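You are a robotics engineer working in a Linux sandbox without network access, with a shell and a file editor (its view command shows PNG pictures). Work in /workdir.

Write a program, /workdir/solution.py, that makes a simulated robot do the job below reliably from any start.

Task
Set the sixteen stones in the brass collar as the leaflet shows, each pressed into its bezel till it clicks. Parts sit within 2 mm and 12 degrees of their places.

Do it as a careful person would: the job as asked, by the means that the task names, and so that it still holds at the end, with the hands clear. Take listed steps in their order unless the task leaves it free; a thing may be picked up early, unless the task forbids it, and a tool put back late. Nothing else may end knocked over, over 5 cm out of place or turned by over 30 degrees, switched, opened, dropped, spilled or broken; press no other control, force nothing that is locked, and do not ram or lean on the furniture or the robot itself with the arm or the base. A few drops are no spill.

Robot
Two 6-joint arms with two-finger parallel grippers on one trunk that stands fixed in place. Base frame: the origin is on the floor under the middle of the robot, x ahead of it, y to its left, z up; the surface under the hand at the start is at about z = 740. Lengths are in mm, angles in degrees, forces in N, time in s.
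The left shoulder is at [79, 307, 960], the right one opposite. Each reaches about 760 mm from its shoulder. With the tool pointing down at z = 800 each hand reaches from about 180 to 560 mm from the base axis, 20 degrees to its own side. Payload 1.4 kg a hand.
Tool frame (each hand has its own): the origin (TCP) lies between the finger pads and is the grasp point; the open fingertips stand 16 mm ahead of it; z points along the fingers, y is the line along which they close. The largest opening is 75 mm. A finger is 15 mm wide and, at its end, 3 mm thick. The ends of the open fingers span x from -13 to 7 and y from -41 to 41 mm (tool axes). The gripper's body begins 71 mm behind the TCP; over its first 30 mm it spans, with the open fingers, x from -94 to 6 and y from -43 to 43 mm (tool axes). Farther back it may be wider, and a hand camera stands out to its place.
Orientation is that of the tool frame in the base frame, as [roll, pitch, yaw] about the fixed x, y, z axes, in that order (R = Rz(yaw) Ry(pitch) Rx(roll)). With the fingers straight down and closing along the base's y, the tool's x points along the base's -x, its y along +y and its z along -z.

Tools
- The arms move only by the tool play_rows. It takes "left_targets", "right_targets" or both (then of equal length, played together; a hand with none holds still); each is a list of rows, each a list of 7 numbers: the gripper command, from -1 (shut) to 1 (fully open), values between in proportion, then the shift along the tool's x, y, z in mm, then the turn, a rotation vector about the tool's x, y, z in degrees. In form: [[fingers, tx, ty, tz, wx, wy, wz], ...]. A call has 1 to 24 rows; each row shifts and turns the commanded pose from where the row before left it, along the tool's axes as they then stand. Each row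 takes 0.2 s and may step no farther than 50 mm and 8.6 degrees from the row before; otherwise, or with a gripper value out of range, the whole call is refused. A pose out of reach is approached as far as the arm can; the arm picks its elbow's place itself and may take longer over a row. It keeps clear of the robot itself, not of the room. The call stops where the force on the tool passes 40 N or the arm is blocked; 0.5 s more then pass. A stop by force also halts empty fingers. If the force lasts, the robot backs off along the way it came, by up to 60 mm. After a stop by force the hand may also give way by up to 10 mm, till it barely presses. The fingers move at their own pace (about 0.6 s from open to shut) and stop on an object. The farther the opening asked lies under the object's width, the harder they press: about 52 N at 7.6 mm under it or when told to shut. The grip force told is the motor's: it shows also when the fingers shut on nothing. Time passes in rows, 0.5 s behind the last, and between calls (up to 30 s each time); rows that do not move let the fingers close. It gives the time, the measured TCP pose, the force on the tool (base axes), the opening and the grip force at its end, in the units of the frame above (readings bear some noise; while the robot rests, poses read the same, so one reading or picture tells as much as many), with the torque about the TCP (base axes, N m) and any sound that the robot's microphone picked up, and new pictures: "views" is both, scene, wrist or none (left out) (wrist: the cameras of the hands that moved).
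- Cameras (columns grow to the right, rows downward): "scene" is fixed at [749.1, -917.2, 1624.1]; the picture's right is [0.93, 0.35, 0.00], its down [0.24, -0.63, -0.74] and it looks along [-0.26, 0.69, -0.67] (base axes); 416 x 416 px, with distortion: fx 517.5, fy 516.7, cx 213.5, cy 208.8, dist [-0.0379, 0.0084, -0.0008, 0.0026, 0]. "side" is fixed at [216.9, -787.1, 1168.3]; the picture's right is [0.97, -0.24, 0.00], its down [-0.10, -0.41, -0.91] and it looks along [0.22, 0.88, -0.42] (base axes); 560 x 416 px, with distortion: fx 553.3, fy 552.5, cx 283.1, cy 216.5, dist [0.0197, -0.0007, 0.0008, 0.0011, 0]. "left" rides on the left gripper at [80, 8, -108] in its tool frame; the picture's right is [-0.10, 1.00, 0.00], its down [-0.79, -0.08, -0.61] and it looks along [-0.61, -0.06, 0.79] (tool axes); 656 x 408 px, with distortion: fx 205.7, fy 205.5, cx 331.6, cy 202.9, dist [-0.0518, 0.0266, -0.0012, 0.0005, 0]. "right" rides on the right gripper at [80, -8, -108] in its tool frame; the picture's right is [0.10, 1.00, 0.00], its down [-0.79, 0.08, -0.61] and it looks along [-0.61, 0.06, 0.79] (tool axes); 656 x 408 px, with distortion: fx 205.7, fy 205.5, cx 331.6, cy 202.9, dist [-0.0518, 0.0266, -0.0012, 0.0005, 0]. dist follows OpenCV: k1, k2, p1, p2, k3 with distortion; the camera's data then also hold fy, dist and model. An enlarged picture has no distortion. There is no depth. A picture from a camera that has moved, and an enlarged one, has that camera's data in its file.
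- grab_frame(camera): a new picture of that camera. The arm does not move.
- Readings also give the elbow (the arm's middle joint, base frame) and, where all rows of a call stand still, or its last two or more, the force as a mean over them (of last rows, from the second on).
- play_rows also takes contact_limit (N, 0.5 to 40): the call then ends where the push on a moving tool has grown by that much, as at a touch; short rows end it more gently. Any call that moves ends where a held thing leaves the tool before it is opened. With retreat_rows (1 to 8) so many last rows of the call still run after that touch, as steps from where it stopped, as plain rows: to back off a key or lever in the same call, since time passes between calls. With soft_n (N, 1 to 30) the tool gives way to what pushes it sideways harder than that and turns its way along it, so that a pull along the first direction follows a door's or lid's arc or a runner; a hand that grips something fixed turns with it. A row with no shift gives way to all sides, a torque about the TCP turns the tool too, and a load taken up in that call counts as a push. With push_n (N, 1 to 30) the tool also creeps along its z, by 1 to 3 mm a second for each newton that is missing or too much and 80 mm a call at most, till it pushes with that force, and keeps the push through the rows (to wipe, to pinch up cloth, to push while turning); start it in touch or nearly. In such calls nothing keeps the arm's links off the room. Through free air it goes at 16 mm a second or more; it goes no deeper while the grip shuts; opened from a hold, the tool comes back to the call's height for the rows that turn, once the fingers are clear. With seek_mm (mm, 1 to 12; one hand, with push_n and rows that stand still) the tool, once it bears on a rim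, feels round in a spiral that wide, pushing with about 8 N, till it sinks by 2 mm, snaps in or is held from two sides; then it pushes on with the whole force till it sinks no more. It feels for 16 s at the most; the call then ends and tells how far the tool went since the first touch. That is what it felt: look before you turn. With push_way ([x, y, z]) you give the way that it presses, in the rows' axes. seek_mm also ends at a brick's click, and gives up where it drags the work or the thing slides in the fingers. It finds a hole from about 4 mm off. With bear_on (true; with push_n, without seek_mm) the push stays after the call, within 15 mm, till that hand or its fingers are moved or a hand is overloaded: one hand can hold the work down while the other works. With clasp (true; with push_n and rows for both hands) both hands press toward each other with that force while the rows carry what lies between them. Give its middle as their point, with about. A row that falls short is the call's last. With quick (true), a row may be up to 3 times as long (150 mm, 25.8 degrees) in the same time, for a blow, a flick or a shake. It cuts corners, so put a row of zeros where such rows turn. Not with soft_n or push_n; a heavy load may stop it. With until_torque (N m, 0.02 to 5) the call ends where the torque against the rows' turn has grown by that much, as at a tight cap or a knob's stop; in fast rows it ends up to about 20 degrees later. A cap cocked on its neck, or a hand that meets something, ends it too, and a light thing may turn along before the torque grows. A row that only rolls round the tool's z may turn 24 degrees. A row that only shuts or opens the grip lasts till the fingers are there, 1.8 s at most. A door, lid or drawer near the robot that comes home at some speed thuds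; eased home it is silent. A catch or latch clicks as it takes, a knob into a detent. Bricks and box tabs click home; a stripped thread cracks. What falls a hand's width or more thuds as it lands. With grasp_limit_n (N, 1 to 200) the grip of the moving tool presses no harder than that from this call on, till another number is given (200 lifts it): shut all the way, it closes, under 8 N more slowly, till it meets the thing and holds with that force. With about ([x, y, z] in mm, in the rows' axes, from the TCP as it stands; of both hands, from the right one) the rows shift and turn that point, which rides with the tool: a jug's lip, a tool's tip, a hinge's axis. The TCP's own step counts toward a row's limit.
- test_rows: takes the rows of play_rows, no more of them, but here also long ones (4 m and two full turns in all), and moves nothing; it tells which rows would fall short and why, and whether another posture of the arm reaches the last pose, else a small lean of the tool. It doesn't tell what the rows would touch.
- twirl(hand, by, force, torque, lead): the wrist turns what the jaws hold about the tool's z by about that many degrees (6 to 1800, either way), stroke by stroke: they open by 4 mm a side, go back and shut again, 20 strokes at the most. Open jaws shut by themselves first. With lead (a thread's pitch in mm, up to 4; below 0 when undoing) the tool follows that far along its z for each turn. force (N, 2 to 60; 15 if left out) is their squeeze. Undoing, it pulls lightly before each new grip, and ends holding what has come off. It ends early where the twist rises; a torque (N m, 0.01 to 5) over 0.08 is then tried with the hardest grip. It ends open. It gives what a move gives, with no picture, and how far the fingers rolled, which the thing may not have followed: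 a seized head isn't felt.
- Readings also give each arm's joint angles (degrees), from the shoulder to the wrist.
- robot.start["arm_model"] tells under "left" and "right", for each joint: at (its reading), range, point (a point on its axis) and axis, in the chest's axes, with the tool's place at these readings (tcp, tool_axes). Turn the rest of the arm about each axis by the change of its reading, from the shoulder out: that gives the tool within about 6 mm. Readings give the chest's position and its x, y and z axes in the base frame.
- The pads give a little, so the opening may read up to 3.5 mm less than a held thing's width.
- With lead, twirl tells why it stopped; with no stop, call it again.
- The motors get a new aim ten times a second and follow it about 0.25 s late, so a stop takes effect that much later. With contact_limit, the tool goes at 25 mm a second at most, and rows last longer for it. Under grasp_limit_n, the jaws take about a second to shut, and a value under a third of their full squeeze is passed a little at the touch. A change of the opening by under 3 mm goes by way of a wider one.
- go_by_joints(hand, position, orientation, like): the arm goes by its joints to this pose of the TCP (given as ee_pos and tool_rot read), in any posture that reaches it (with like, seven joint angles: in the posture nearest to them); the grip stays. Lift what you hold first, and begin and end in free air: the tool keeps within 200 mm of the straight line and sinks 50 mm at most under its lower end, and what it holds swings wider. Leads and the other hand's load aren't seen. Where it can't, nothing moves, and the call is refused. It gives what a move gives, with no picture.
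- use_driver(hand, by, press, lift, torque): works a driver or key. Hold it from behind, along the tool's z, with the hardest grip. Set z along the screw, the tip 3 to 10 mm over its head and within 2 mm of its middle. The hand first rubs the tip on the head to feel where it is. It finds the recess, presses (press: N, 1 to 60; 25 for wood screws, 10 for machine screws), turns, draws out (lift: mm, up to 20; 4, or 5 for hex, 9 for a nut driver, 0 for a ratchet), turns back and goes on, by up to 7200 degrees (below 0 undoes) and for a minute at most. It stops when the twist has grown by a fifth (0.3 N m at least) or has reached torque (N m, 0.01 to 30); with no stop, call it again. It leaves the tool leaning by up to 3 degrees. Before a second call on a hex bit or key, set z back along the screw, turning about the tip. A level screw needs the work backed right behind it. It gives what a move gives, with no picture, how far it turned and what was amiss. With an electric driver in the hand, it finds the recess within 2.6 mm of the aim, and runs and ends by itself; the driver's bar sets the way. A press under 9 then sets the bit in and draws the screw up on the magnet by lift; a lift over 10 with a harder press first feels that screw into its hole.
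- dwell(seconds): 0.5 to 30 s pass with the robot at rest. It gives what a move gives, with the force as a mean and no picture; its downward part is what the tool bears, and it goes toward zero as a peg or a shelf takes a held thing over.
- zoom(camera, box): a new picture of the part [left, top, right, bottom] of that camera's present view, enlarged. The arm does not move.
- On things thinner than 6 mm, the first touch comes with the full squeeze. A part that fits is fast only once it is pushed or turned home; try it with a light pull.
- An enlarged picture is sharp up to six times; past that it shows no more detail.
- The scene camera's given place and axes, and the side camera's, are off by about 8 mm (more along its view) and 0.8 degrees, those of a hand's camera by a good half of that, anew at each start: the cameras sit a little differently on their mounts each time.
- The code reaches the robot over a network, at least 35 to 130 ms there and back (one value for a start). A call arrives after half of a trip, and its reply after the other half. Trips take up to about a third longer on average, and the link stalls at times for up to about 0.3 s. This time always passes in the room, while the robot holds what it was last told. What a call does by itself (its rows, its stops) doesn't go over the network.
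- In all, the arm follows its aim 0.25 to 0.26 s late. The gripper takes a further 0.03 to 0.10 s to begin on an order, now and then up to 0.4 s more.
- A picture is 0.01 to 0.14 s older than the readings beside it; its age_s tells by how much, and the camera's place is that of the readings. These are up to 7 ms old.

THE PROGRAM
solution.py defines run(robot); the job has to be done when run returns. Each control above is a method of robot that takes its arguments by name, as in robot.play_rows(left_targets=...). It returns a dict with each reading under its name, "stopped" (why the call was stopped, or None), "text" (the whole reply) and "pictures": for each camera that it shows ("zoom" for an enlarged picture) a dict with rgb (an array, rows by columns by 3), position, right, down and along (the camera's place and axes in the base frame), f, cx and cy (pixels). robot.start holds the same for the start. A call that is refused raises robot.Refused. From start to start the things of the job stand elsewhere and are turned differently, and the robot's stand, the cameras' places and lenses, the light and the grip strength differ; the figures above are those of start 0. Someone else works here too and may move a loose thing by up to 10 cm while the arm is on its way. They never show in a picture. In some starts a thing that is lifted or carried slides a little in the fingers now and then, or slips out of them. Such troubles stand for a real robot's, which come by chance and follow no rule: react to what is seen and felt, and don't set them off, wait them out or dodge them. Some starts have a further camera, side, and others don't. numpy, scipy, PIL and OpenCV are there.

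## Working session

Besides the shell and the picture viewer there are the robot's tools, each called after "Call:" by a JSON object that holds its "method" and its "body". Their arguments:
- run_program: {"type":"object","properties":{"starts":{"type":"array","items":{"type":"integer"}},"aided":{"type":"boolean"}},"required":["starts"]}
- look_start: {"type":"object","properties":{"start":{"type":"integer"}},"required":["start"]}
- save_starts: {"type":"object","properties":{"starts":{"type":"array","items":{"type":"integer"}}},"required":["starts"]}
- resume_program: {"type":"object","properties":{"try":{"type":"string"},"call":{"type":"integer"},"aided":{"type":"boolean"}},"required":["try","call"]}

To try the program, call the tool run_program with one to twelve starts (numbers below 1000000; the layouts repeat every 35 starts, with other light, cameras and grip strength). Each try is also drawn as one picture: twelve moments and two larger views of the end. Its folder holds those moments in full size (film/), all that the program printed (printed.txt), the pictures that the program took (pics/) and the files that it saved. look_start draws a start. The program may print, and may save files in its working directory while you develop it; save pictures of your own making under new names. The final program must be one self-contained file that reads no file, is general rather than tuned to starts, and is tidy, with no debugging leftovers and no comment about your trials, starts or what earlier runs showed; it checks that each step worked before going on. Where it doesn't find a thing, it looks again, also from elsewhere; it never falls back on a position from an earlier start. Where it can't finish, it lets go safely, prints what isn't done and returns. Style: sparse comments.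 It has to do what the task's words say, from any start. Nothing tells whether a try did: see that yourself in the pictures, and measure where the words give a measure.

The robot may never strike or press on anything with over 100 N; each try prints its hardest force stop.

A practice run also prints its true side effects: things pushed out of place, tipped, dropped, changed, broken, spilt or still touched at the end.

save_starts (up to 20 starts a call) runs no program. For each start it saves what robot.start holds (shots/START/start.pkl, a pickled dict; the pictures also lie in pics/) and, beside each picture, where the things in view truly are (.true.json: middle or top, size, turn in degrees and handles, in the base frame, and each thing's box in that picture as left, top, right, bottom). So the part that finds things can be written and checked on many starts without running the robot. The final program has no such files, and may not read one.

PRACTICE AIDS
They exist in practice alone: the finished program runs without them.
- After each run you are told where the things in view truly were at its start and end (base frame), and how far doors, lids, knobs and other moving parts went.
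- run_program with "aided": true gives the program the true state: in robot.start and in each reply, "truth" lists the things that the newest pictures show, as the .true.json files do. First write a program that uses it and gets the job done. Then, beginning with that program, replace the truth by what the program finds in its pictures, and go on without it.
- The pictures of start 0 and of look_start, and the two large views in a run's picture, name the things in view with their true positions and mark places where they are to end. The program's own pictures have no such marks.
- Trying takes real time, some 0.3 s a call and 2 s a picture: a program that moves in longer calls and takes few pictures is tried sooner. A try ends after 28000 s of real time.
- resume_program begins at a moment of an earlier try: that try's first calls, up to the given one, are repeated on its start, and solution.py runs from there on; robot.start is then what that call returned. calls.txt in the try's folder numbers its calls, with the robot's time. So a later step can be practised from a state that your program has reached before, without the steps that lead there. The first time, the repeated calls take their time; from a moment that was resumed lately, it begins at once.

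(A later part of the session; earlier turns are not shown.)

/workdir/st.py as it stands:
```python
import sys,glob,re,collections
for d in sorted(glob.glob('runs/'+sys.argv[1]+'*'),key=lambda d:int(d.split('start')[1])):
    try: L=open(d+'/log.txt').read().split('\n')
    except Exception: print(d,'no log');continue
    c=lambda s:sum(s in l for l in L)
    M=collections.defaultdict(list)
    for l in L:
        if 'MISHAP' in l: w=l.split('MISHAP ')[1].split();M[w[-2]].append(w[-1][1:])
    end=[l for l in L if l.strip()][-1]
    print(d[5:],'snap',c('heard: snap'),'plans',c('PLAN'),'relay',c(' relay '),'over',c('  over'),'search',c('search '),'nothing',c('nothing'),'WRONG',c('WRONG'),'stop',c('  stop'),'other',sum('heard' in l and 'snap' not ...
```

Call:
{"method": "run_program", "body": {"starts": [9,21,22,27,28,30,31,32,33,34], "aided": true}}

```text
start 9: the program ran to its end; ended at 1195 s after 743 calls; force stops 2, the hardest at 40 N; side effects: none; picture: runs/035_start9/film.png
truly, at the start (base frame, mm): small round red stone middle [455.0, -12.0, 746.0], turned 83.0 degrees; square blue stone middle [573.0, -209.0, 758.0], turned -117.0 degrees; small round white stone middle [589.0, 138.0, 758.0], turned -113.0 degrees; large round red stone middle [510.0, -371.0, 746.0], turned 123.0 degrees; small round white stone middle [423.0, -34.0, 746.0], turned -103.0 degrees; square blue stone middle [714.0, -229.0, 758.0], turned 107.0 degrees; small round red stone middle [545.0, 252.0, 747.0], turned -180.0 degrees; small round teal stone middle [462.0, -139.0, 746.0], turned 6.0 degrees; oval orange stone middle [512.0, -156.0, 747.0], turned 101.0 degrees; large round teal stone middle [432.0, -206.0, 746.0], turned -51.0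 degrees; oval blue stone middle [629.0, -255.0, 758.0], turned 39.0 degrees; teardrop teal stone middle [700.0, 254.0, 749.0], turned 105.0 degrees; oval blue stone middle [755.0, -192.0, 758.0], turned -129.0 degrees; large round teal stone middle [761.0, 105.0, 758.0], turned -62.0 degrees; oval orange stone middle [558.0, -395.0, 746.0], turned 125.0 degrees; small round teal stone middle [563.0, -333.0, 758.0], turned 180.0 degrees
truly, at the end (base frame, mm): small round red stone middle [455.0, -12.0, 746.0], turned 83.0 degrees; square blue stone middle [573.0, -209.0, 758.0], turned -117.0 degrees; small round white stone middle [589.0, 138.0, 758.0], turned -113.0 degrees; large round red stone middle [608.0, -45.0, 760.0], turned 152.0 degrees; small round white stone middle [423.0, -34.0, 746.0], turned -103.0 degrees; square blue stone middle [714.0, -229.0, 758.0], turned 107.0 degrees; small round red stone middle [545.0, 252.0, 747.0], turned -180.0 degrees; small round teal stone middle [462.0, -139.0, 746.0], turned 6.0 degrees; oval orange stone middle [512.0, -156.0, 747.0], turned 101.0 degrees; large round teal stone middle [432.0, -206.0, 746.0], turned -51.0 degrees; oval blue stone middle [579.0, -11.0, 760.0], turned 91.0 degrees; teardrop teal stone middle [570.0, -45.0, 760.0], turned -90.0 degrees; oval blue stone middle [796.0, -127.0, 747.0], turned 108.0 degrees; large round teal stone middle [761.0, 105.0, 758.0], turned -62.0 degrees; oval orange stone middle [558.0, -395.0, 746.0], turned 125.0 degrees; small round teal stone middle [563.0, -333.0, 758.0], turned 180.0 degrees
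Trying again with the teardrop teal stone: the fingers do not get round it.
Trying again with the oval blue stone: the fingers do not get round it.
Trying again with the oval blue stone: it is not between the fingers.

start 21: the program ran to its end; ended at 1620 s after 997 calls; force stops 0; side effects: none; picture: runs/035_start21/film.png
truly, at the start (base frame, mm): small round red stone middle [612.0, 256.0, 758.0], turned 131.0 degrees; square blue stone middle [452.0, -237.0, 746.0], turned 131.0 degrees; small round white stone middle [450.0, 77.0, 746.0], turned -175.0 degrees; large round red stone middle [640.0, -196.0, 758.0], turned -23.0 degrees; small round white stone middle [407.0, 345.0, 746.0], turned -81.0 degrees; square blue stone middle [653.0, -158.0, 758.0], turned -33.0 degrees; small round red stone middle [415.0, 133.0, 746.0], turned 65.0 degrees; small round teal stone middle [630.0, 366.0, 746.0], turned -117.0 degrees; oval orange stone middle [405.0, 259.0, 746.0], turned -97.0 degrees; large round teal stone middle [453.0, 7.0, 746.0], turned 163.0 degrees; oval blue stone middle [663.0, -234.0, 758.0], turned -42.0 degrees; teardrop teal stone middle [403.0, 182.0, 746.0], turned 104.0 degrees; oval blue stone middle [408.0, -46.0, 746.0], turned 20.0 degrees; large round teal stone middle [479.0, 276.0, 758.0], turned -116.0 degrees; oval orange stone middle [475.0, -305.0, 746.0], turned -170.0 degrees; small round teal stone middle [541.0, -384.0, 746.0], turned -129.0 degrees
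truly, at the end (base frame, mm): small round red stone middle [620.0, 80.0, 760.0], turned 105.0 degrees; square blue stone middle [589.0, 66.0, 760.0], turned 177.0 degrees; small round white stone middle [567.0, -29.0, 760.0], turned -174.0 degrees; large round red stone middle [559.0, 5.0, 760.0], turned -21.0 degrees; small round white stone middle [567.0, 39.0, 760.0], turned -112.0 degrees; square blue stone middle [589.0, -56.0, 760.0], turned 2.0 degrees; small round red stone middle [620.0, -70.0, 760.0], turned 99.0 degrees; small round teal stone middle [602.0, 111.0, 760.0], turned -173.0 degrees; oval orange stone middle [571.0, 95.0, 760.0], turned -88.0 degrees; large round teal stone middle [546.0, 70.0, 760.0], turned 138.0 degrees; oval blue stone middle [530.0, -29.0, 760.0], turned -85.0 degrees; teardrop teal stone middle [521.0, 5.0, 760.0], turned -90.0 degrees; oval blue stone middle [531.0, 40.0, 760.0], turned 86.0 degrees; large round teal stone middle [546.0, -60.0, 760.0], turned -163.0 degrees; oval orange stone middle [571.0, -85.0, 760.0], turned -91.0 degrees; small round teal stone middle [602.0, -100.0, 760.0], turned -70.0 degrees
Trying again with the teardrop teal stone: it lies otherwise.

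start 22: the program ran to its end; ended at 1889 s after 1181 calls; force stops 0; side effects: none; picture: runs/035_start22/film.png
truly, at the start (base frame, mm): small round red stone middle [346.0, 119.0, 746.0], turned -12.0 degrees; square blue stone middle [465.0, -130.0, 758.0], turned -150.0 degrees; small round white stone middle [499.0, 399.0, 758.0], turned -63.0 degrees; large round red stone middle [641.0, -69.0, 758.0], turned -47.0 degrees; small round white stone middle [412.0, 514.0, 746.0], turned 37.0 degrees; square blue stone middle [404.0, 56.0, 746.0], turned 33.0 degrees; small round red stone middle [337.0, 224.0, 746.0], turned 41.0 degrees; small round teal stone middle [379.0, 74.0, 746.0], turned 12.0 degrees; oval orange stone middle [627.0, 370.0, 758.0], turned 153.0 degrees; large round teal stone middle [294.0, -85.0, 746.0], turned -42.0 degrees; oval blue stone middle [604.0, 10.0, 758.0], turned 36.0 degrees; teardrop teal stone middle [568.0, 511.0, 746.0], turned 177.0 degrees; oval blue stone middle [449.0, -38.0, 758.0], turned 92.0 degrees; large round teal stone middle [650.0, 323.0, 758.0], turned -169.0 degrees; oval orange stone middle [315.0, 71.0, 746.0], turned 42.0 degrees; small round teal stone middle [620.0, -117.0, 758.0], turned 37.0 degrees
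truly, at the end (base frame, mm): small round red stone middle [569.0, 230.0, 760.0], turned -41.0 degrees; square blue stone middle [538.0, 216.0, 760.0], turned 179.0 degrees; small round white stone middle [516.0, 121.0, 760.0], turned -77.0 degrees; large round red stone middle [508.0, 155.0, 760.0], turned 12.0 degrees; small round white stone middle [516.0, 189.0, 760.0], turned -40.0 degrees; square blue stone middle [538.0, 94.0, 760.0], turned 93.0 degrees; small round red stone middle [569.0, 80.0, 760.0], turned 127.0 degrees; small round teal stone middle [551.0, 261.0, 760.0], turned -35.0 degrees; oval orange stone middle [520.0, 65.0, 760.0], turned 90.0 degrees; large round teal stone middle [495.0, 220.0, 760.0], turned -24.0 degrees; oval blue stone middle [479.0, 121.0, 760.0], turned 89.0 degrees; teardrop teal stone middle [470.0, 155.0, 760.0], turned -90.0 degrees; oval blue stone middle [479.0, 189.0, 760.0], turned 90.0 degrees; large round teal stone middle [495.0, 90.0, 760.0], turned -175.0 degrees; oval orange stone middle [520.0, 245.0, 760.0], turned 90.0 degrees; small round teal stone middle [551.0, 49.0, 760.0], turned 65.0 degrees
Trying again with the small white stone: it lies otherwise.

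start 27: the program ran to its end; ended at 1442 s after 907 calls; force stops 0; side effects: none; picture: runs/035_start27/film.png
truly, at the start (base frame, mm): small round red stone middle [590.0, 341.0, 758.0], turned 107.0 degrees; square blue stone middle [434.0, -253.0, 746.0], turned -139.0 degrees; small round white stone middle [541.0, 204.0, 758.0], turned 80.0 degrees; large round red stone middle [562.0, -301.0, 746.0], turned -161.0 degrees; small round white stone middle [406.0, 168.0, 746.0], turned -158.0 degrees; square blue stone middle [345.0, -121.0, 746.0], turned 152.0 degrees; small round red stone middle [587.0, 390.0, 746.0], turned 10.0 degrees; small round teal stone middle [348.0, 394.0, 746.0], turned 161.0 degrees; oval orange stone middle [468.0, 248.0, 758.0], turned -149.0 degrees; large round teal stone middle [335.0, -58.0, 746.0], turned 70.0 degrees; oval blue stone middle [469.0, -132.0, 758.0], turned 140.0 degrees; teardrop teal stone middle [594.0, 298.0, 758.0], turned 18.0 degrees; oval blue stone middle [404.0, -171.0, 746.0], turned 50.0 degrees; large round teal stone middle [412.0, 305.0, 751.0], turned -67.0 degrees; oval orange stone middle [401.0, 7.0, 746.0], turned 65.0 degrees; small round teal stone middle [653.0, -196.0, 758.0], turned 172.0 degrees
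truly, at the end (base frame, mm): small round red stone middle [569.0, -20.0, 760.0], turned 101.0 degrees; square blue stone middle [538.0, -5.0, 760.0], turned -180.0 degrees; small round white stone middle [516.0, 89.0, 760.0], turned 65.0 degrees; large round red stone middle [508.0, 55.0, 760.0], turned -160.0 degrees; small round white stone middle [516.0, 22.0, 760.0], turned -141.0 degrees; square blue stone middle [538.0, 116.0, 760.0], turned 179.0 degrees; small round red stone middle [569.0, 131.0, 760.0], turned -51.0 degrees; small round teal stone middle [551.0, 161.0, 760.0], turned 106.0 degrees; oval orange stone middle [520.0, 145.0, 760.0], turned -88.0 degrees; large round teal stone middle [495.0, 120.0, 760.0], turned 160.0 degrees; oval blue stone middle [479.0, 90.0, 760.0], turned 90.0 degrees; teardrop teal stone middle [470.0, 55.0, 760.0], turned -89.0 degrees; oval blue stone middle [480.0, 21.0, 760.0], turned 89.0 degrees; large round teal stone middle [495.0, -10.0, 760.0], turned -98.0 degrees; oval orange stone middle [520.0, -35.0, 760.0], turned 90.0 degrees; small round teal stone middle [551.0, -50.0, 760.0], turned -171.0 degrees

start 28: the program ran to its end; ended at 1324 s after 848 calls; force stops 0; side effects: none; picture: runs/035_start28/film.png
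truly, at the start (base frame, mm): small round red stone middle [400.0, 66.0, 746.0], turned -8.0 degrees; square blue stone middle [353.0, 169.0, 746.0], turned -102.0 degrees; small round white stone middle [381.0, 315.0, 746.0], turned -127.0 degrees; large round red stone middle [656.0, -138.0, 758.0], turned 58.0 degrees; small round white stone middle [315.0, 372.0, 746.0], turned -78.0 degrees; square blue stone middle [406.0, 22.0, 746.0], turned -5.0 degrees; small round red stone middle [422.0, 106.0, 758.0], turned 33.0 degrees; small round teal stone middle [605.0, 342.0, 758.0], turned 106.0 degrees; oval orange stone middle [340.0, 449.0, 746.0], turned 170.0 degrees; large round teal stone middle [324.0, 121.0, 746.0], turned 103.0 degrees; oval blue stone middle [406.0, -203.0, 746.0], turned 70.0 degrees; teardrop teal stone middle [617.0, 253.0, 758.0], turned 37.0 degrees; oval blue stone middle [485.0, -72.0, 758.0], turned -172.0 degrees; large round teal stone middle [490.0, 406.0, 746.0], turned -99.0 degrees; oval orange stone middle [472.0, 282.0, 758.0], turned 95.0 degrees; small round teal stone middle [331.0, -66.0, 746.0], turned -55.0 degrees
truly, at the end (base frame, mm): small round red stone middle [569.0, 180.0, 760.0], turned -66.0 degrees; square blue stone middle [538.0, 44.0, 760.0], turned -89.0 degrees; small round white stone middle [516.0, 139.0, 760.0], turned -155.0 degrees; large round red stone middle [508.0, 105.0, 760.0], turned 121.0 degrees; small round white stone middle [516.0, 71.0, 760.0], turned -107.0 degrees; square blue stone middle [538.0, 166.0, 760.0], turned 0.0 degrees; small round red stone middle [569.0, 30.0, 760.0], turned 29.0 degrees; small round teal stone middle [551.0, -1.0, 760.0], turned 80.0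 degrees; oval orange stone middle [520.0, 15.0, 760.0], turned 91.0 degrees; large round teal stone middle [495.0, 170.0, 760.0], turned 21.0 degrees; oval blue stone middle [480.0, 71.0, 760.0], turned 90.0 degrees; teardrop teal stone middle [470.0, 105.0, 760.0], turned -89.0 degrees; oval blue stone middle [480.0, 139.0, 760.0], turned -88.0 degrees; large round teal stone middle [495.0, 40.0, 760.0], turned -111.0 degrees; oval orange stone middle [520.0, 195.0, 760.0], turned 90.0 degrees; small round teal stone middle [551.0, 211.0, 760.0], turned -53.0 degrees

start 30: the program ran to its end; ended at 78 s after 44 calls; force stops 0; side effects: none; picture: runs/035_start30/film.png
truly, at the start (base frame, mm): small round red stone middle [668.0, 304.0, 758.0], turned 174.0 degrees; square blue stone middle [453.0, 219.0, 746.0], turned 3.0 degrees; small round white stone middle [481.0, 413.0, 758.0], turned -11.0 degrees; large round red stone middle [615.0, -106.0, 758.0], turned -163.0 degrees; small round white stone middle [324.0, 243.0, 746.0], turned -80.0 degrees; square blue stone middle [673.0, -157.0, 746.0], turned -118.0 degrees; small round red stone middle [382.0, 384.0, 746.0], turned 178.0 degrees; small round teal stone middle [454.0, 130.0, 746.0], turned -138.0 degrees; oval orange stone middle [455.0, 330.0, 746.0], turned -46.0 degrees; large round teal stone middle [458.0, 78.0, 750.0], turned 90.0 degrees; oval blue stone middle [496.0, -33.0, 758.0], turned -69.0 degrees; teardrop teal stone middle [650.0, 438.0, 758.0], turned -50.0 degrees; oval blue stone middle [425.0, 267.0, 746.0], turned 171.0 degrees; large round teal stone middle [473.0, 174.0, 758.0], turned -153.0 degrees; oval orange stone middle [663.0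, -57.0, 758.0], turned 179.0 degrees; small round teal stone middle [464.0, -167.0, 746.0], turned -82.0 degrees
truly, at the end (base frame, mm): small round red stone middle [668.0, 304.0, 758.0], turned 174.0 degrees; square blue stone middle [453.0, 219.0, 746.0], turned 3.0 degrees; small round white stone middle [481.0, 413.0, 758.0], turned -11.0 degrees; large round red stone middle [615.0, -106.0, 758.0], turned -163.0 degrees; small round white stone middle [324.0, 243.0, 746.0], turned -80.0 degrees; square blue stone middle [673.0, -157.0, 746.0], turned -118.0 degrees; small round red stone middle [382.0, 384.0, 746.0], turned 178.0 degrees; small round teal stone middle [454.0, 130.0, 746.0], turned -138.0 degrees; oval orange stone middle [455.0, 330.0, 746.0], turned -46.0 degrees; large round teal stone middle [458.0, 78.0, 750.0], turned 90.0 degrees; oval blue stone middle [496.0, -33.0, 758.0], turned -69.0 degrees; teardrop teal stone middle [650.0, 438.0, 758.0], turned -50.0 degrees; oval blue stone middle [425.0, 267.0, 746.0], turned 171.0 degrees; large round teal stone middle [473.0, 174.0, 758.0], turned -153.0 degrees; oval orange stone middle [663.0, -57.0, 758.0], turned 179.0 degrees; small round teal stone middle [464.0, -167.0, 746.0], turned -82.0 degrees

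start 31: the program ran to its end; ended at 1434 s after 962 calls; force stops 0; side effects: none; picture: runs/035_start31/film.png
truly, at the start (base frame, mm): small round red stone middle [351.0, -24.0, 746.0], turned 6.0 degrees; square blue stone middle [503.0, -273.0, 758.0], turned 55.0 degrees; small round white stone middle [628.0, 189.0, 758.0], turned -157.0 degrees; large round red stone middle [355.0, -247.0, 746.0], turned 38.0 degrees; small round white stone middle [338.0, 197.0, 746.0], turned -160.0 degrees; square blue stone middle [318.0, -134.0, 746.0], turned -141.0 degrees; small round red stone middle [326.0, 267.0, 746.0], turned -46.0 degrees; small round teal stone middle [428.0, 145.0, 758.0], turned 33.0 degrees; oval orange stone middle [503.0, 103.0, 758.0], turned -19.0 degrees; large round teal stone middle [401.0, -94.0, 746.0], turned 85.0 degrees; oval blue stone middle [443.0, -316.0, 758.0], turned 107.0 degrees; teardrop teal stone middle [516.0, 289.0, 746.0], turned 176.0 degrees; oval blue stone middle [597.0, -303.0, 758.0], turned -125.0 degrees; large round teal stone middle [456.0, 212.0, 758.0], turned 102.0 degrees; oval orange stone middle [400.0, -29.0, 746.0], turned 36.0 degrees; small round teal stone middle [642.0, -265.0, 758.0], turned -138.0 degrees
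truly, at the end (base frame, mm): small round red stone middle [569.0, 30.0, 760.0], turned 3.0 degrees; square blue stone middle [538.0, -106.0, 760.0], turned 89.0 degrees; small round white stone middle [516.0, -79.0, 760.0], turned -158.0 degrees; large round red stone middle [508.0, -45.0, 760.0], turned 25.0 degrees; small round white stone middle [516.0, -11.0, 760.0], turned -128.0 degrees; square blue stone middle [538.0, 15.0, 760.0], turned -90.0 degrees; small round red stone middle [569.0, -121.0, 760.0], turned -89.0 degrees; small round teal stone middle [551.0, 60.0, 760.0], turned 17.0 degrees; oval orange stone middle [520.0, 45.0, 760.0], turned -91.0 degrees; large round teal stone middle [495.0, -110.0, 760.0], turned 112.0 degrees; oval blue stone middle [479.0, -11.0, 760.0], turned 90.0 degrees; teardrop teal stone middle [470.0, -45.0, 760.0], turned -89.0 degrees; oval blue stone middle [479.0, -80.0, 760.0], turned -88.0 degrees; large round teal stone middle [495.0, 20.0, 760.0], turned 85.0 degrees; oval orange stone middle [520.0, -135.0, 760.0], turned -90.0 degrees; small round teal stone middle [551.0, -151.0, 760.0], turned 97.0 degrees

start 32: the program ran to its end; ended at 1782 s after 1124 calls; force stops 0; side effects: none; picture: runs/035_start32/film.png
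truly, at the start (base frame, mm): small round red stone middle [425.0, 175.0, 758.0], turned -42.0 degrees; square blue stone middle [614.0, -106.0, 758.0], turned -5.0 degrees; small round white stone middle [384.0, 49.0, 747.0], turned -105.0 degrees; large round red stone middle [402.0, -57.0, 746.0], turned 120.0 degrees; small round white stone middle [649.0, 236.0, 758.0], turned 46.0 degrees; square blue stone middle [541.0, -105.0, 758.0], turned -171.0 degrees; small round red stone middle [429.0, 408.0, 746.0], turned 36.0 degrees; small round teal stone middle [497.0, 264.0, 758.0], turned 26.0 degrees; oval orange stone middle [401.0, 89.0, 746.0], turned -174.0 degrees; large round teal stone middle [401.0, -120.0, 746.0], turned -157.0 degrees; oval blue stone middle [411.0, -245.0, 746.0], turned 102.0 degrees; teardrop teal stone middle [409.0, 0.0, 746.0], turned 27.0 degrees; oval blue stone middle [461.0, -141.0, 758.0], turned 118.0 degrees; large round teal stone middle [576.0, 359.0, 750.0], turned 2.0 degrees; oval orange stone middle [580.0, -285.0, 746.0], turned 131.0 degrees; small round teal stone middle [563.0, -203.0, 758.0], turned -106.0 degrees
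truly, at the end (base frame, mm): small round red stone middle [569.0, -20.0, 760.0], turned -53.0 degrees; square blue stone middle [538.0, -6.0, 760.0], turned 1.0 degrees; small round white stone middle [516.0, 21.0, 760.0], turned 147.0 degrees; large round red stone middle [508.0, 55.0, 760.0], turned 121.0 degrees; small round white stone middle [516.0, 89.0, 760.0], turned -114.0 degrees; square blue stone middle [538.0, 116.0, 760.0], turned 179.0 degrees; small round red stone middle [569.0, 130.0, 760.0], turned -37.0 degrees; small round teal stone middle [551.0, 160.0, 760.0], turned -19.0 degrees; oval orange stone middle [520.0, 145.0, 760.0], turned -90.0 degrees; large round teal stone middle [495.0, 120.0, 760.0], turned 176.0 degrees; oval blue stone middle [480.0, 89.0, 760.0], turned 93.0 degrees; teardrop teal stone middle [470.0, 55.0, 760.0], turned -94.0 degrees; oval blue stone middle [480.0, 21.0, 760.0], turned 90.0 degrees; large round teal stone middle [495.0, -10.0, 760.0], turned -75.0 degrees; oval orange stone middle [520.0, -35.0, 760.0], turned 92.0 degrees; small round teal stone middle [551.0, -51.0, 760.0], turned -68.0 degrees
Trying again with the teardrop teal stone: the fingers do not get round it.
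Trying again with the teardrop teal stone: the fingers do not get round it.
Trying again with the small white stone: it lies otherwise.

start 33: the program ran to its end; ended at 1404 s after 932 calls; force stops 0; side effects: none; picture: runs/035_start33/film.png
truly, at the start (base frame, mm): small round red stone middle [371.0, 334.0, 746.0], turned -119.0 degrees; square blue stone middle [427.0, -135.0, 758.0], turned -72.0 degrees; small round white stone middle [400.0, 99.0, 746.0], turned 125.0 degrees; large round red stone middle [400.0, -207.0, 746.0], turned -172.0 degrees; small round white stone middle [594.0, 358.0, 746.0], turned -178.0 degrees; square blue stone middle [632.0, -159.0, 758.0], turned 149.0 degrees; small round red stone middle [347.0, 305.0, 746.0], turned 5.0 degrees; small round teal stone middle [629.0, 419.0, 746.0], turned -129.0 degrees; oval orange stone middle [504.0, 328.0, 758.0], turned -60.0 degrees; large round teal stone middle [380.0, 52.0, 746.0], turned -151.0 degrees; oval blue stone middle [635.0, -292.0, 746.0], turned -105.0 degrees; teardrop teal stone middle [348.0, 373.0, 746.0], turned 160.0 degrees; oval blue stone middle [286.0, -214.0, 746.0], turned 42.0 degrees; large round teal stone middle [500.0, 216.0, 758.0], turned 14.0 degrees; oval orange stone middle [570.0, 210.0, 758.0], turned 25.0 degrees; small round teal stone middle [505.0, -244.0, 746.0], turned -137.0 degrees
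truly, at the end (base frame, mm): small round red stone middle [569.0, 130.0, 760.0], turned 167.0 degrees; square blue stone middle [538.0, 116.0, 760.0], turned -88.0 degrees; small round white stone middle [516.0, 89.0, 760.0], turned 125.0 degrees; large round red stone middle [508.0, 55.0, 760.0], turned 172.0 degrees; small round white stone middle [516.0, 21.0, 760.0], turned 110.0 degrees; square blue stone middle [538.0, -6.0, 760.0], turned -180.0 degrees; small round red stone middle [569.0, -20.0, 760.0], turned -78.0 degrees; small round teal stone middle [551.0, 161.0, 760.0], turned 168.0 degrees; oval orange stone middle [520.0, 145.0, 760.0], turned -91.0 degrees; large round teal stone middle [495.0, -10.0, 760.0], turned -169.0 degrees; oval blue stone middle [479.0, 89.0, 760.0], turned -90.0 degrees; teardrop teal stone middle [470.0, 55.0, 760.0], turned -91.0 degrees; oval blue stone middle [480.0, 21.0, 760.0], turned 92.0 degrees; large round teal stone middle [495.0, 120.0, 760.0], turned -47.0 degrees; oval orange stone middle [520.0, -35.0, 760.0], turned 91.0 degrees; small round teal stone middle [551.0, -51.0, 760.0], turned -2.0 degrees

start 34: the program ran to its end; ended at 1526 s after 1012 calls; force stops 0; side effects: none; picture: runs/035_start34/film.png
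truly, at the start (base frame, mm): small round red stone middle [496.0, 348.0, 758.0], turned -177.0 degrees; square blue stone middle [638.0, -59.0, 758.0], turned -38.0 degrees; small round white stone middle [426.0, 260.0, 758.0], turned 177.0 degrees; large round red stone middle [386.0, 208.0, 746.0], turned -49.0 degrees; small round white stone middle [508.0, 463.0, 746.0], turned -160.0 degrees; square blue stone middle [482.0, -124.0, 758.0], turned -76.0 degrees; small round red stone middle [391.0, 124.0, 747.0], turned -126.0 degrees; small round teal stone middle [605.0, 297.0, 758.0], turned -146.0 degrees; oval orange stone middle [611.0, 361.0, 758.0], turned -103.0 degrees; large round teal stone middle [541.0, -80.0, 758.0], turned -163.0 degrees; oval blue stone middle [439.0, -4.0, 758.0], turned 33.0 degrees; teardrop teal stone middle [380.0, 6.0, 746.0], turned -95.0 degrees; oval blue stone middle [284.0, -97.0, 746.0], turned 41.0 degrees; large round teal stone middle [473.0, 391.0, 758.0], turned 4.0 degrees; oval orange stone middle [381.0, -119.0, 746.0], turned 35.0 degrees; small round teal stone middle [486.0, -163.0, 746.0], turned 75.0 degrees
truly, at the end (base frame, mm): small round red stone middle [569.0, 230.0, 760.0], turned 81.0 degrees; square blue stone middle [538.0, 94.0, 760.0], turned 89.0 degrees; small round white stone middle [516.0, 121.0, 760.0], turned -152.0 degrees; large round red stone middle [508.0, 155.0, 760.0], turned -37.0 degrees; small round white stone middle [516.0, 189.0, 760.0], turned 95.0 degrees; square blue stone middle [538.0, 216.0, 760.0], turned -93.0 degrees; small round red stone middle [569.0, 80.0, 760.0], turned 91.0 degrees; small round teal stone middle [551.0, 261.0, 760.0], turned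 167.0 degrees; oval orange stone middle [520.0, 65.0, 760.0], turned -90.0 degrees; large round teal stone middle [495.0, 90.0, 760.0], turned -130.0 degrees; oval blue stone middle [479.0, 189.0, 760.0], turned 90.0 degrees; teardrop teal stone middle [470.0, 155.0, 760.0], turned -89.0 degrees; oval blue stone middle [479.0, 121.0, 760.0], turned 92.0 degrees; large round teal stone middle [495.0, 220.0, 760.0], turned -44.0 degrees; oval orange stone middle [520.0, 245.0, 760.0], turned 91.0 degrees; small round teal stone middle [551.0, 50.0, 760.0], turned 161.0 degrees
Trying again with the large teal stone: the fingers do not get round it.
```

```bash
cd /workdir; python st.py 035; echo; cat runs/035_start30/log.txt | cut -c1-200 | tail -30
```

```text
035_start9 snap 3 plans 22 relay 4 over 8 search 2 nothing 1 WRONG 1 stop 4 other 0 | dev.Trouble: no hand can get at a oval blue stone it:78,121 fingers:125
035_start21 snap 16 plans 25 relay 8 over 42 search 2 nothing 1 WRONG 2 stop 0 other 0 | DONE 1620.4  otherwise:37
035_start22 snap 16 plans 30 relay 13 over 44 search 2 nothing 1 WRONG 0 stop 2 other 0 | DONE 1889.5  otherwise:82
035_start27 snap 16 plans 18 relay 2 over 42 search 2 nothing 0 WRONG 0 stop 0 other 0 | DONE 1441.5 
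035_start28 snap 16 plans 18 relay 2 over 41 search 2 nothing 1 WRONG 0 stop 2 other 0 | DONE 1324.3 
035_start30 snap 0 plans 0 relay 0 over 0 search 0 nothing 0 WRONG 0 stop 0 other 0 | dev.Trouble: the collar is not to be found
035_start31 snap 16 plans 19 relay 2 over 49 search 1 nothing 0 WRONG 0 stop 0 other 0 | DONE 1434.2 
035_start32 snap 16 plans 23 relay 5 over 50 search 2 nothing 1 WRONG 0 stop 0 other 0 | DONE 1781.5  it:37,41 otherwise:93
035_start33 snap 16 plans 17 relay 1 over 48 search 2 nothing 0 WRONG 0 stop 0 other 0 | DONE 1404.1 
035_start34 snap 16 plans 23 relay 6 over 47 search 2 nothing 1 WRONG 0 stop 1 other 0 | DONE 1525.9  it:98

collar 0.8077957034111023 [657.5 143.  752. ] [ 0.  0. -4.] 
tips left [ 0.  -0.  -5.2  0.   0.1 -5.1] 1.1068326147461693 [ 0.  66.7  0.2] [0.  5.8 0.1] 
errors [ -0.2   0.2   0.2   0.5  -1.2  -2.3 -25.5   0.7  -4.6   3.5   6.8  -0.9  -9.3   0.2   0.3   0.2] rms [1.2 1.2 1.  0.3 0.4 0.2] tip [-0.5 -0.8 -1.6] t 55.2 
collar 0.3352665603160858 [683.1 195.5 747.4] [  0.   0. -24.] 
collar 0.46919289231300354 [674.1 195.6 747.4] [  0.   0. -24.] 
 sight failed [ 41.3  26.3  71.7  54.1 -22.1  35.6] (209, 0.6162099803474362) 
collar 0.46119585633277893 [677.1 195.5 747.4] [  0.   0. -24.] 
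 sight failed [  1.8   3.8 101.   44.1  15.7 -23.8] (219, 0.7525169200347124) 
collar 0.55303955078125 [668.1 195.6 747.4] [ 0.  0. -4.] 
 sight failed [ 55.4  33.6  58.8  77.6 -33.5  72.1] (379, 0.6791742393620466) 
Traceback (most recent call last):
  File "solution.py", line 11, in run
    job=Job(calibrated_arms(robot));save(job,'job_c.pkl');log('SAVE c',job.arms[1].reply['time']);job.search()
            ~~~~~~~~~~~~~~~^^^^^^^
  File "/workdir/dev.py", line 62, in calibrated_arms
    arms=[Arm(robot,side,frame(position=[630,0,752])) for side in ('left','right')];calibrate(arms);return arms
                                                                                    ~~~~~~~~~^^^^^^
  File "/workdir/src/d_setup.py", line 91, in calibrate
    locate_collar(arm, guess, spread)
    ~~~~~~~~~~~~~^^^^^^^^^^^^^^^^^^^^
  File "/workdir/src/d_setup.py", line 66, in locate_collar
    raise Trouble('the collar is not to be found')
dev.Trouble: the collar is not to be found
 
```

```bash
cd /workdir && grep -n -A200 'PLAN' runs/035_start9/log.txt | grep -v -E '^[0-9]+-  (over|  err|drop|lies|press)' | cut -c1-190 | head -120
```

```text
32:PLAN teardrop teal stone at 0 degrees left drag [ 12. 303.  -3.] (-4, 40)->(-4, 40) held [8.5 0.8 4. ] gap 0 cost 1.0 tilt 34->34 t 405.0 #37
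33-  hover [85.  80.  10.9] [-0.4 -1.   0.8] -0.7 
34-  drag [-2.3  2.1 -1.9] [-6.1  0.1  2.2] 
35-  drag [-47.    8.8 -15.8] [ 8.5 -1.6 -1.6] 
36-found teardrop teal [ 14. 301.  -7.] t0 2 0.4 | d [-1.7  4.4 -0.6] yaw 179.5  #40
37:PLAN teardrop teal stone at 0 degrees left drag [ 14. 301.  -6.] (-4, 40)->(-4, 40) held [6.9 0.8 2.1] gap 0 cost 1.1 tilt 0->0 t 435.2 #40
38-  hover [76.5 88.1 10.6] [-0.4 -1.5  0.7] 0.5 
39-  drag [ 0.5  1.3 -1.2] [-5.5  0.3  3.3] 
40-  drag [-41.1   6.8 -10.8] [ 8.9 -0.8  0. ] 
41-found teardrop teal [ 11. 302.  -7.] t0 2 0.42 | d [-2.7  5.2 -0.8] yaw -178.4  #43
42:PLAN teardrop teal stone at 0 degrees left drag [ 11. 302.  -6.] (-4, 40)->(-4, 40) held [6.9 0.8 2.1] gap 0 cost 1.0 tilt 0->0 t 454.8 #43
43-  hover [82.  87.5 10.7] [-0.5 -1.8  0.9] -0.3 
44-  drag [ 0.3 -0.5 -0.6] [ 1.4 -0.5  2.5] 
45-  drag [-42.6   7.  -11. ] [ 6.5  0.  -0.2] 
46-found teardrop teal [  8. 303.  -6.] t0 2 0.4 | d [-2.9  5.7 -0.4] yaw -179.1  #46
47:PLAN teardrop teal stone at 0 degrees left drag [  8. 303.  -6.] (-4, 40)->(-4, 40) held [6.9 0.8 2.1] gap 0 cost 1.0 tilt 0->0 t 476.5 #46
48-  hover [81.1 86.9 10.9] [-0.2 -2.3  1.2] -0.2 
49-  drag [-0.5  1.  -1.5] [-8.8  0.3  2.3] 
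50-  drag [-38.    8.  -11.6] [ 6.2 -1.3 -0.1] 
51-found teardrop teal [  6. 301.  -7.] t0 5 0.47 | d [-1.6  4.  -0.7] yaw -179.9  #52
52:PLAN teardrop teal stone at 0 degrees left drag [  6. 301.  -6.] (-4, 40)->(-4, 40) held [6.9 0.8 2.1] gap 0 cost 1.0 tilt 0->0 t 509.1 #52
53-  hover [81.9 87.6 10.9] [-0.8 -1.2  1.2] 0.2 
54-  drag [-2.4 -0.  -0.3] [ 7.  -0.1  1.4] 
55-  drag [-42.7   8.5 -11.6] [ 6.2 -0.6 -0.5] 
56-found teardrop teal [  2. 303.  -7.] t0 2 0.47 | d [-2.8  3.5 -0.7] yaw -178.7  #55
57:PLAN teardrop teal stone at 0 degrees left drag [  2. 303.  -6.] (-4, 40)->(-4, 40) held [6.9 0.8 2.1] gap 0 cost 1.0 tilt 0->0 t 534.8 #55
58-  hover [78.2 83.8 10.8] [-0.  -1.3  0.8] -0.9 
59-  drag [-0.4 -0.1 -0.4] [1.3 0.6 1.9] 
60-  drag [-39.2   9.2 -10.5] [ 8.7 -1.8 -1.6] 
61-found teardrop teal [ -1. 303.  -6.] t0 2 0.44 | d [-2.1  4.  -0.3] yaw -179.3  #58
62:PLAN teardrop teal stone at 0 degrees left drag [ -1. 303.  -6.] (-4, 40)->(-4, 40) held [6.9 0.8 2.1] gap 0 cost 1.0 tilt 0->0 t 556.0 #58
63-  hover [80.8 85.5 10.4] [-0.3 -1.   1.1] -0.1 
64-  drag [-3.7 -0.5 -0.7] [-9.1  0.6  4.6] 
65-  drag [-43.5   8.9 -11.1] [ 5.9  0.1 -0.2] 
66-found teardrop teal [ -3. 303.  -7.] t0 2 0.37 | d [-2.1  4.  -0.6] yaw -179.8  #61
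67:PLAN teardrop teal stone at 0 degrees left drag [ -3. 303.  -6.] (-4, 40)->(-4, 40) held [6.9 0.8 2.1] gap 0 cost 1.0 tilt 0->0 t 575.2 #61
68-  hover [82.1 86.  10. ] [-0.4 -1.5  0.4] -0.2 
69-  drag [ 1.2  1.9 -0.3] [7.8 0.  1. ] 
70-  drag [-39.2   9.6 -10.6] [ 9.2 -0.2 -0.5] 
71-found teardrop teal [ -7. 303.  -7.] t0 2 0.53 | d [-2.4  3.5 -0.8] yaw -179.0  #64
72:PLAN teardrop teal stone at 0 degrees left drag [ -7. 303.  -6.] (-4, 35)->(-4, 35) held [6.7 0.8 2.7] gap 0 cost 0.9 tilt 0->0 t 593.6 #64
73-  hover [79.4 84.8 10.1] [ 0.6 -0.9  1.1] -0.3 
74-  drag [-0.5  0.2 -0.6] [ 8.9 -0.9  1.8] 
75-  drag [-38.9   8.2 -11.5] [ 7.1 -1.5 -0.6] 
76-found teardrop teal [-12. 304.  -6.] t0 2 0.5 | d [-2.3  4.2 -0.5] yaw -179.5  #67
77:PLAN teardrop teal stone at 0 degrees left drag [-12. 304.  -6.] (-4, 35)->(-4, 35) held [ 6.7 -0.2  2.7] gap 0 cost 0.9 tilt 0->0 t 612.9 #67
78-  hover [76.7 84.9 10.4] [ 0.2 -0.5  0.7] -0.3 
79-  drag [-1.3  0.7  0.2] [6.4 0.2 1.5] 
80-  stop left stopped in row 3 (left hand): the force on the tool passed its limit at 40 N (the readings are from after the stop); the commanded pose is now the measured one [] 
81-  drag [-36.7   1.3 -10.3] [-0.6 -0.5 -0.3] 
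82-found teardrop teal [-18. 304.  -6.] t0 2 0.55 | d [-1.7  3.4 -0.3] yaw -180.0  #70
83:PLAN teardrop teal stone at 0 degrees left drag [-18. 304.  -6.] (6, 35)->(6, 35) held [6.7 0.4 2.7] gap 0 cost 0.9 tilt 0->0 t 632.6 #70
84-  hover [78.7 79.8 11.3] [ 0.1 -1.9  0.7] 0.4 
85-  drag [-2.1 -0.5 -0.1] [1.8 0.1 3.3] 
86-  drag [-40.5   1.6 -10.4] [ 6.3 -0.8  0. ] 
87-found teardrop teal [-23. 304.  -7.] t0 2 0.41 | d [-2.   4.  -0.6] yaw 180.0  #73
88:PLAN teardrop teal stone at 0 degrees left drag [-23. 304.  -6.] (-14, 35)->(-14, 35) held [ 6.7 -0.9  2.7] gap 0 cost 0.9 tilt 0->0 t 653.7 #73
89-  hover [75.5 87.4 11. ] [-0.1 -1.2 -0.1] -1.2 
90-  drag [ 0.1 -0.5  0.7] [5.8 1.  1.9] 
91-  drag [-38.7   0.6  -9.9] [ 8.7  0.1 -1.4] 
92-found teardrop teal [-27. 306.  -6.] t0 3 0.43 | d [-2.   4.6 -0.3] yaw 179.0  #77
93:PLAN teardrop teal stone at 0 degrees left relay [-27. 306.  -6.] (-63, 49)->(60, 43) held [-6.2  0.  -2. ] gap 35 cost 12.2 tilt 0->6 t 678.3 #77
94-  hover [78.1 79.7 11.4] [ 1.2 -0.9 -0.7] 3.0 
95-  touch [ 0.4  0.4 10.4] [-1.4 -1.   0.8] 
96-  touch [-0.3  1.   8.6] [-1.8 -0.1  1.9] 
97-  touch [0.3 0.8 8.9] [-3.6 -0.2  1. ] 
98-MISHAP the fingers do not get round it #78
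99-found teardrop teal [-26. 303.  -6.] t0 3 0.43 | d [-1.5  2.2 -0.2] yaw 178.7  #81
100:PLAN teardrop teal stone at 0 degrees left drag [-26. 303.  -6.] (-4, 35)->(-4, 35) held [6.7 0.8 2.7] gap 0 cost 0.9 tilt 0->0 t 727.1 #81
101-  hover [77.  84.4 10.1] [-0.5  0.8  0.2] 2.3 
102-  drag [-1.1  1.1 -0.3] [-2.5 -0.3  2.8] 
103-  stop left stopped in row 3 (left hand): the force on the tool passed its limit at 40 N (the readings are from after the stop); the commanded pose is now the measured one [] 
104-  drag [-33.9  10.9  -9.3] [-4.1 -0.8  0.7] 
105-found teardrop teal [-32. 305.  -7.] t0 3 0.57 | d [-1.1  3.5 -0.9] yaw -179.4  #85
106:PLAN teardrop teal stone at 0 degrees left relay [-32. 305.  -6.] (-62, 53)->(45, 53) held [-6.3  0.  -1.6] gap 35 cost 14.7 tilt 0->0 t 755.2 #85
107-  hover [78.8 79.3 11.1] [ 0.6 -1.1 -0.9] 1.8 
108-  touch [-1.   2.8  2.8] [1.7 2.3 2.9] 
109-   steer left [-2.  -0.2  0. ] 
110-  touch [0.1 6.  1.9] [2.5 1.6 3.6] 
111-  touch [-0.9  0.8  3.7] [-8.4 -0.6  5.4] 
112-  shut 24.7 26.7 moved [ 0.3  0.2 -0.4] -1.8 under 1.6 ray -0.09 [6.2 6.2] 
113-found teardrop teal [-289.  133.   -5.] t0 2 0.64 | d [-2.9  2.6  1.2] yaw -178.0  #89
114:PLAN teardrop teal stone at 0 degrees right set [-289.  133.   -6.] (-51, 22)->(15, 22) held [-7.7 -1.  -3.4] gap 35 cost 2.0 tilt 0->0 t 817.5 #89
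115-  hover [73.5 96.3 11.2] [0.4 1.1 4.9] 0.1 
116-  touch [-0.3  0.2  8.8] [-4.7 -6.6  0.9] 
117-  touch [-0.9  0.1  1.2] [0.9 1.8 2.9] 
118-  shut 17.5 19.1 moved [ 0.   0.6 -0.6] -1.8 under 1.0 ray -0.59 [5.3 6.5] 
125-    heard: snap 
127-SAVE 1 891.2 
128:PLAN large red stone at 0 degrees right set [-178. -327.   -6.] (-15, 30)->(15, 30) held [-4.7  0.  -4.2] gap 36 cost 1.9 tilt 0->0 t 891.2 #96
129-  hover [78.4 90.2  9.1] [-0.3 -0.9 -0.5] 0.8 
130-  touch [-0.3  0.1  1.3] [-2.1  0.3  3.7] 
131-  shut 18.4 20.0 moved [-0.2  0.3 -0.4] 0.0 under 1.2 ray -0.49 [5.5 6.4] 
134-   steer left [-0.7 -0.   0. ] 
139-    heard: snap 
141-SAVE 2 939.9 
142:PLAN oval blue stone at 18 degrees right set [ -59. -211.    6.] (-50, 30)->(0, 30) held [-4.7 -0.  -4.2] gap 30 cost 2.2 tilt 0->0 t 939.9 #103
143-  hover [75.8 96.4  6.7] [1.  1.8 2. ] -0.0 
144-  touch [-0.4 -1.1 -0.5] [-7.  -1.1  0.8] 
145-  shut 12.6 14.0 moved [-0.1  0.5 -0.8] -1.8 under -0.7 ray -0.48 [4.4 6. ] 
148-   steer left [0.8 0.8 1. ] 
151-   steer left [1.2 0.4 1.4] 
154-   steer left [-0.4 -0.3  0. ] 
159-    heard: snap 
161-SAVE 3 1019.2 
162:PLAN oval blue stone at -18 degrees right drag [ 63. -78.   6.] (-56, 15)->(-56, 15) held [ 1.8 -7.   0.9] gap 0 cost 2.7 tilt 0->0 t 1019.2 #114
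163-  hover [72.7 90.4 12.8] [-1.3  2.2  2.7] -0.7 
164-  drag [-1.1 -0.3 -0.1] [3.8 0.6 0.8] 
165-  drag [-41.4  -9.1 -10.6] [ 4.8  0.7 -0.2] 
166-found oval blue [ 62. -78.   9.] t0 2 0.5 | d [-0.5  1.9  2.8] yaw 0.6  #117
167:PLAN oval blue stone at -18 degrees right drag [ 62. -78.   6.] (15, 55)->(15, 55) held [ 7.3 -0.   0.2] gap 0 cost 2.3 tilt 0->0 t 1043.5 #117
168-  hover [69.9 81.9 10. ] [6.2 0.1 1.1] -3.0 
169-  drag [ 1.8  1.3 -1.1] [8.4 1.9 1. ] 
170-  drag [-57.1 -15.8 -39.8] [10.2  3.  -3.8] 
171-found oval blue [ 59. -78.   9.] t0 2 0.52 | d [-1.8  2.7  2.8] yaw 0.3  #120
172:PLAN oval blue stone at -18 degrees right relay [ 59. -78.   6.] (18, 53)->(30, 53) held [-4.8  0.  -3.6] gap 32 cost 6.2 tilt 0->0 t 1064.4 #120
173-  hover [72.2 82.7 13. ] [ 0.9 -2.8  2.2] 3.9 
174-  touch [ 3.5 -1.  15.6] [11.6  2.7 -1.4] 
175-  touch [ 3.3 -1.  13.9] [10.7  1.7 -1.9] 
176-  touch [ 2.8 -0.4 -0.1] [11.8  2.5 -0.6] 
```

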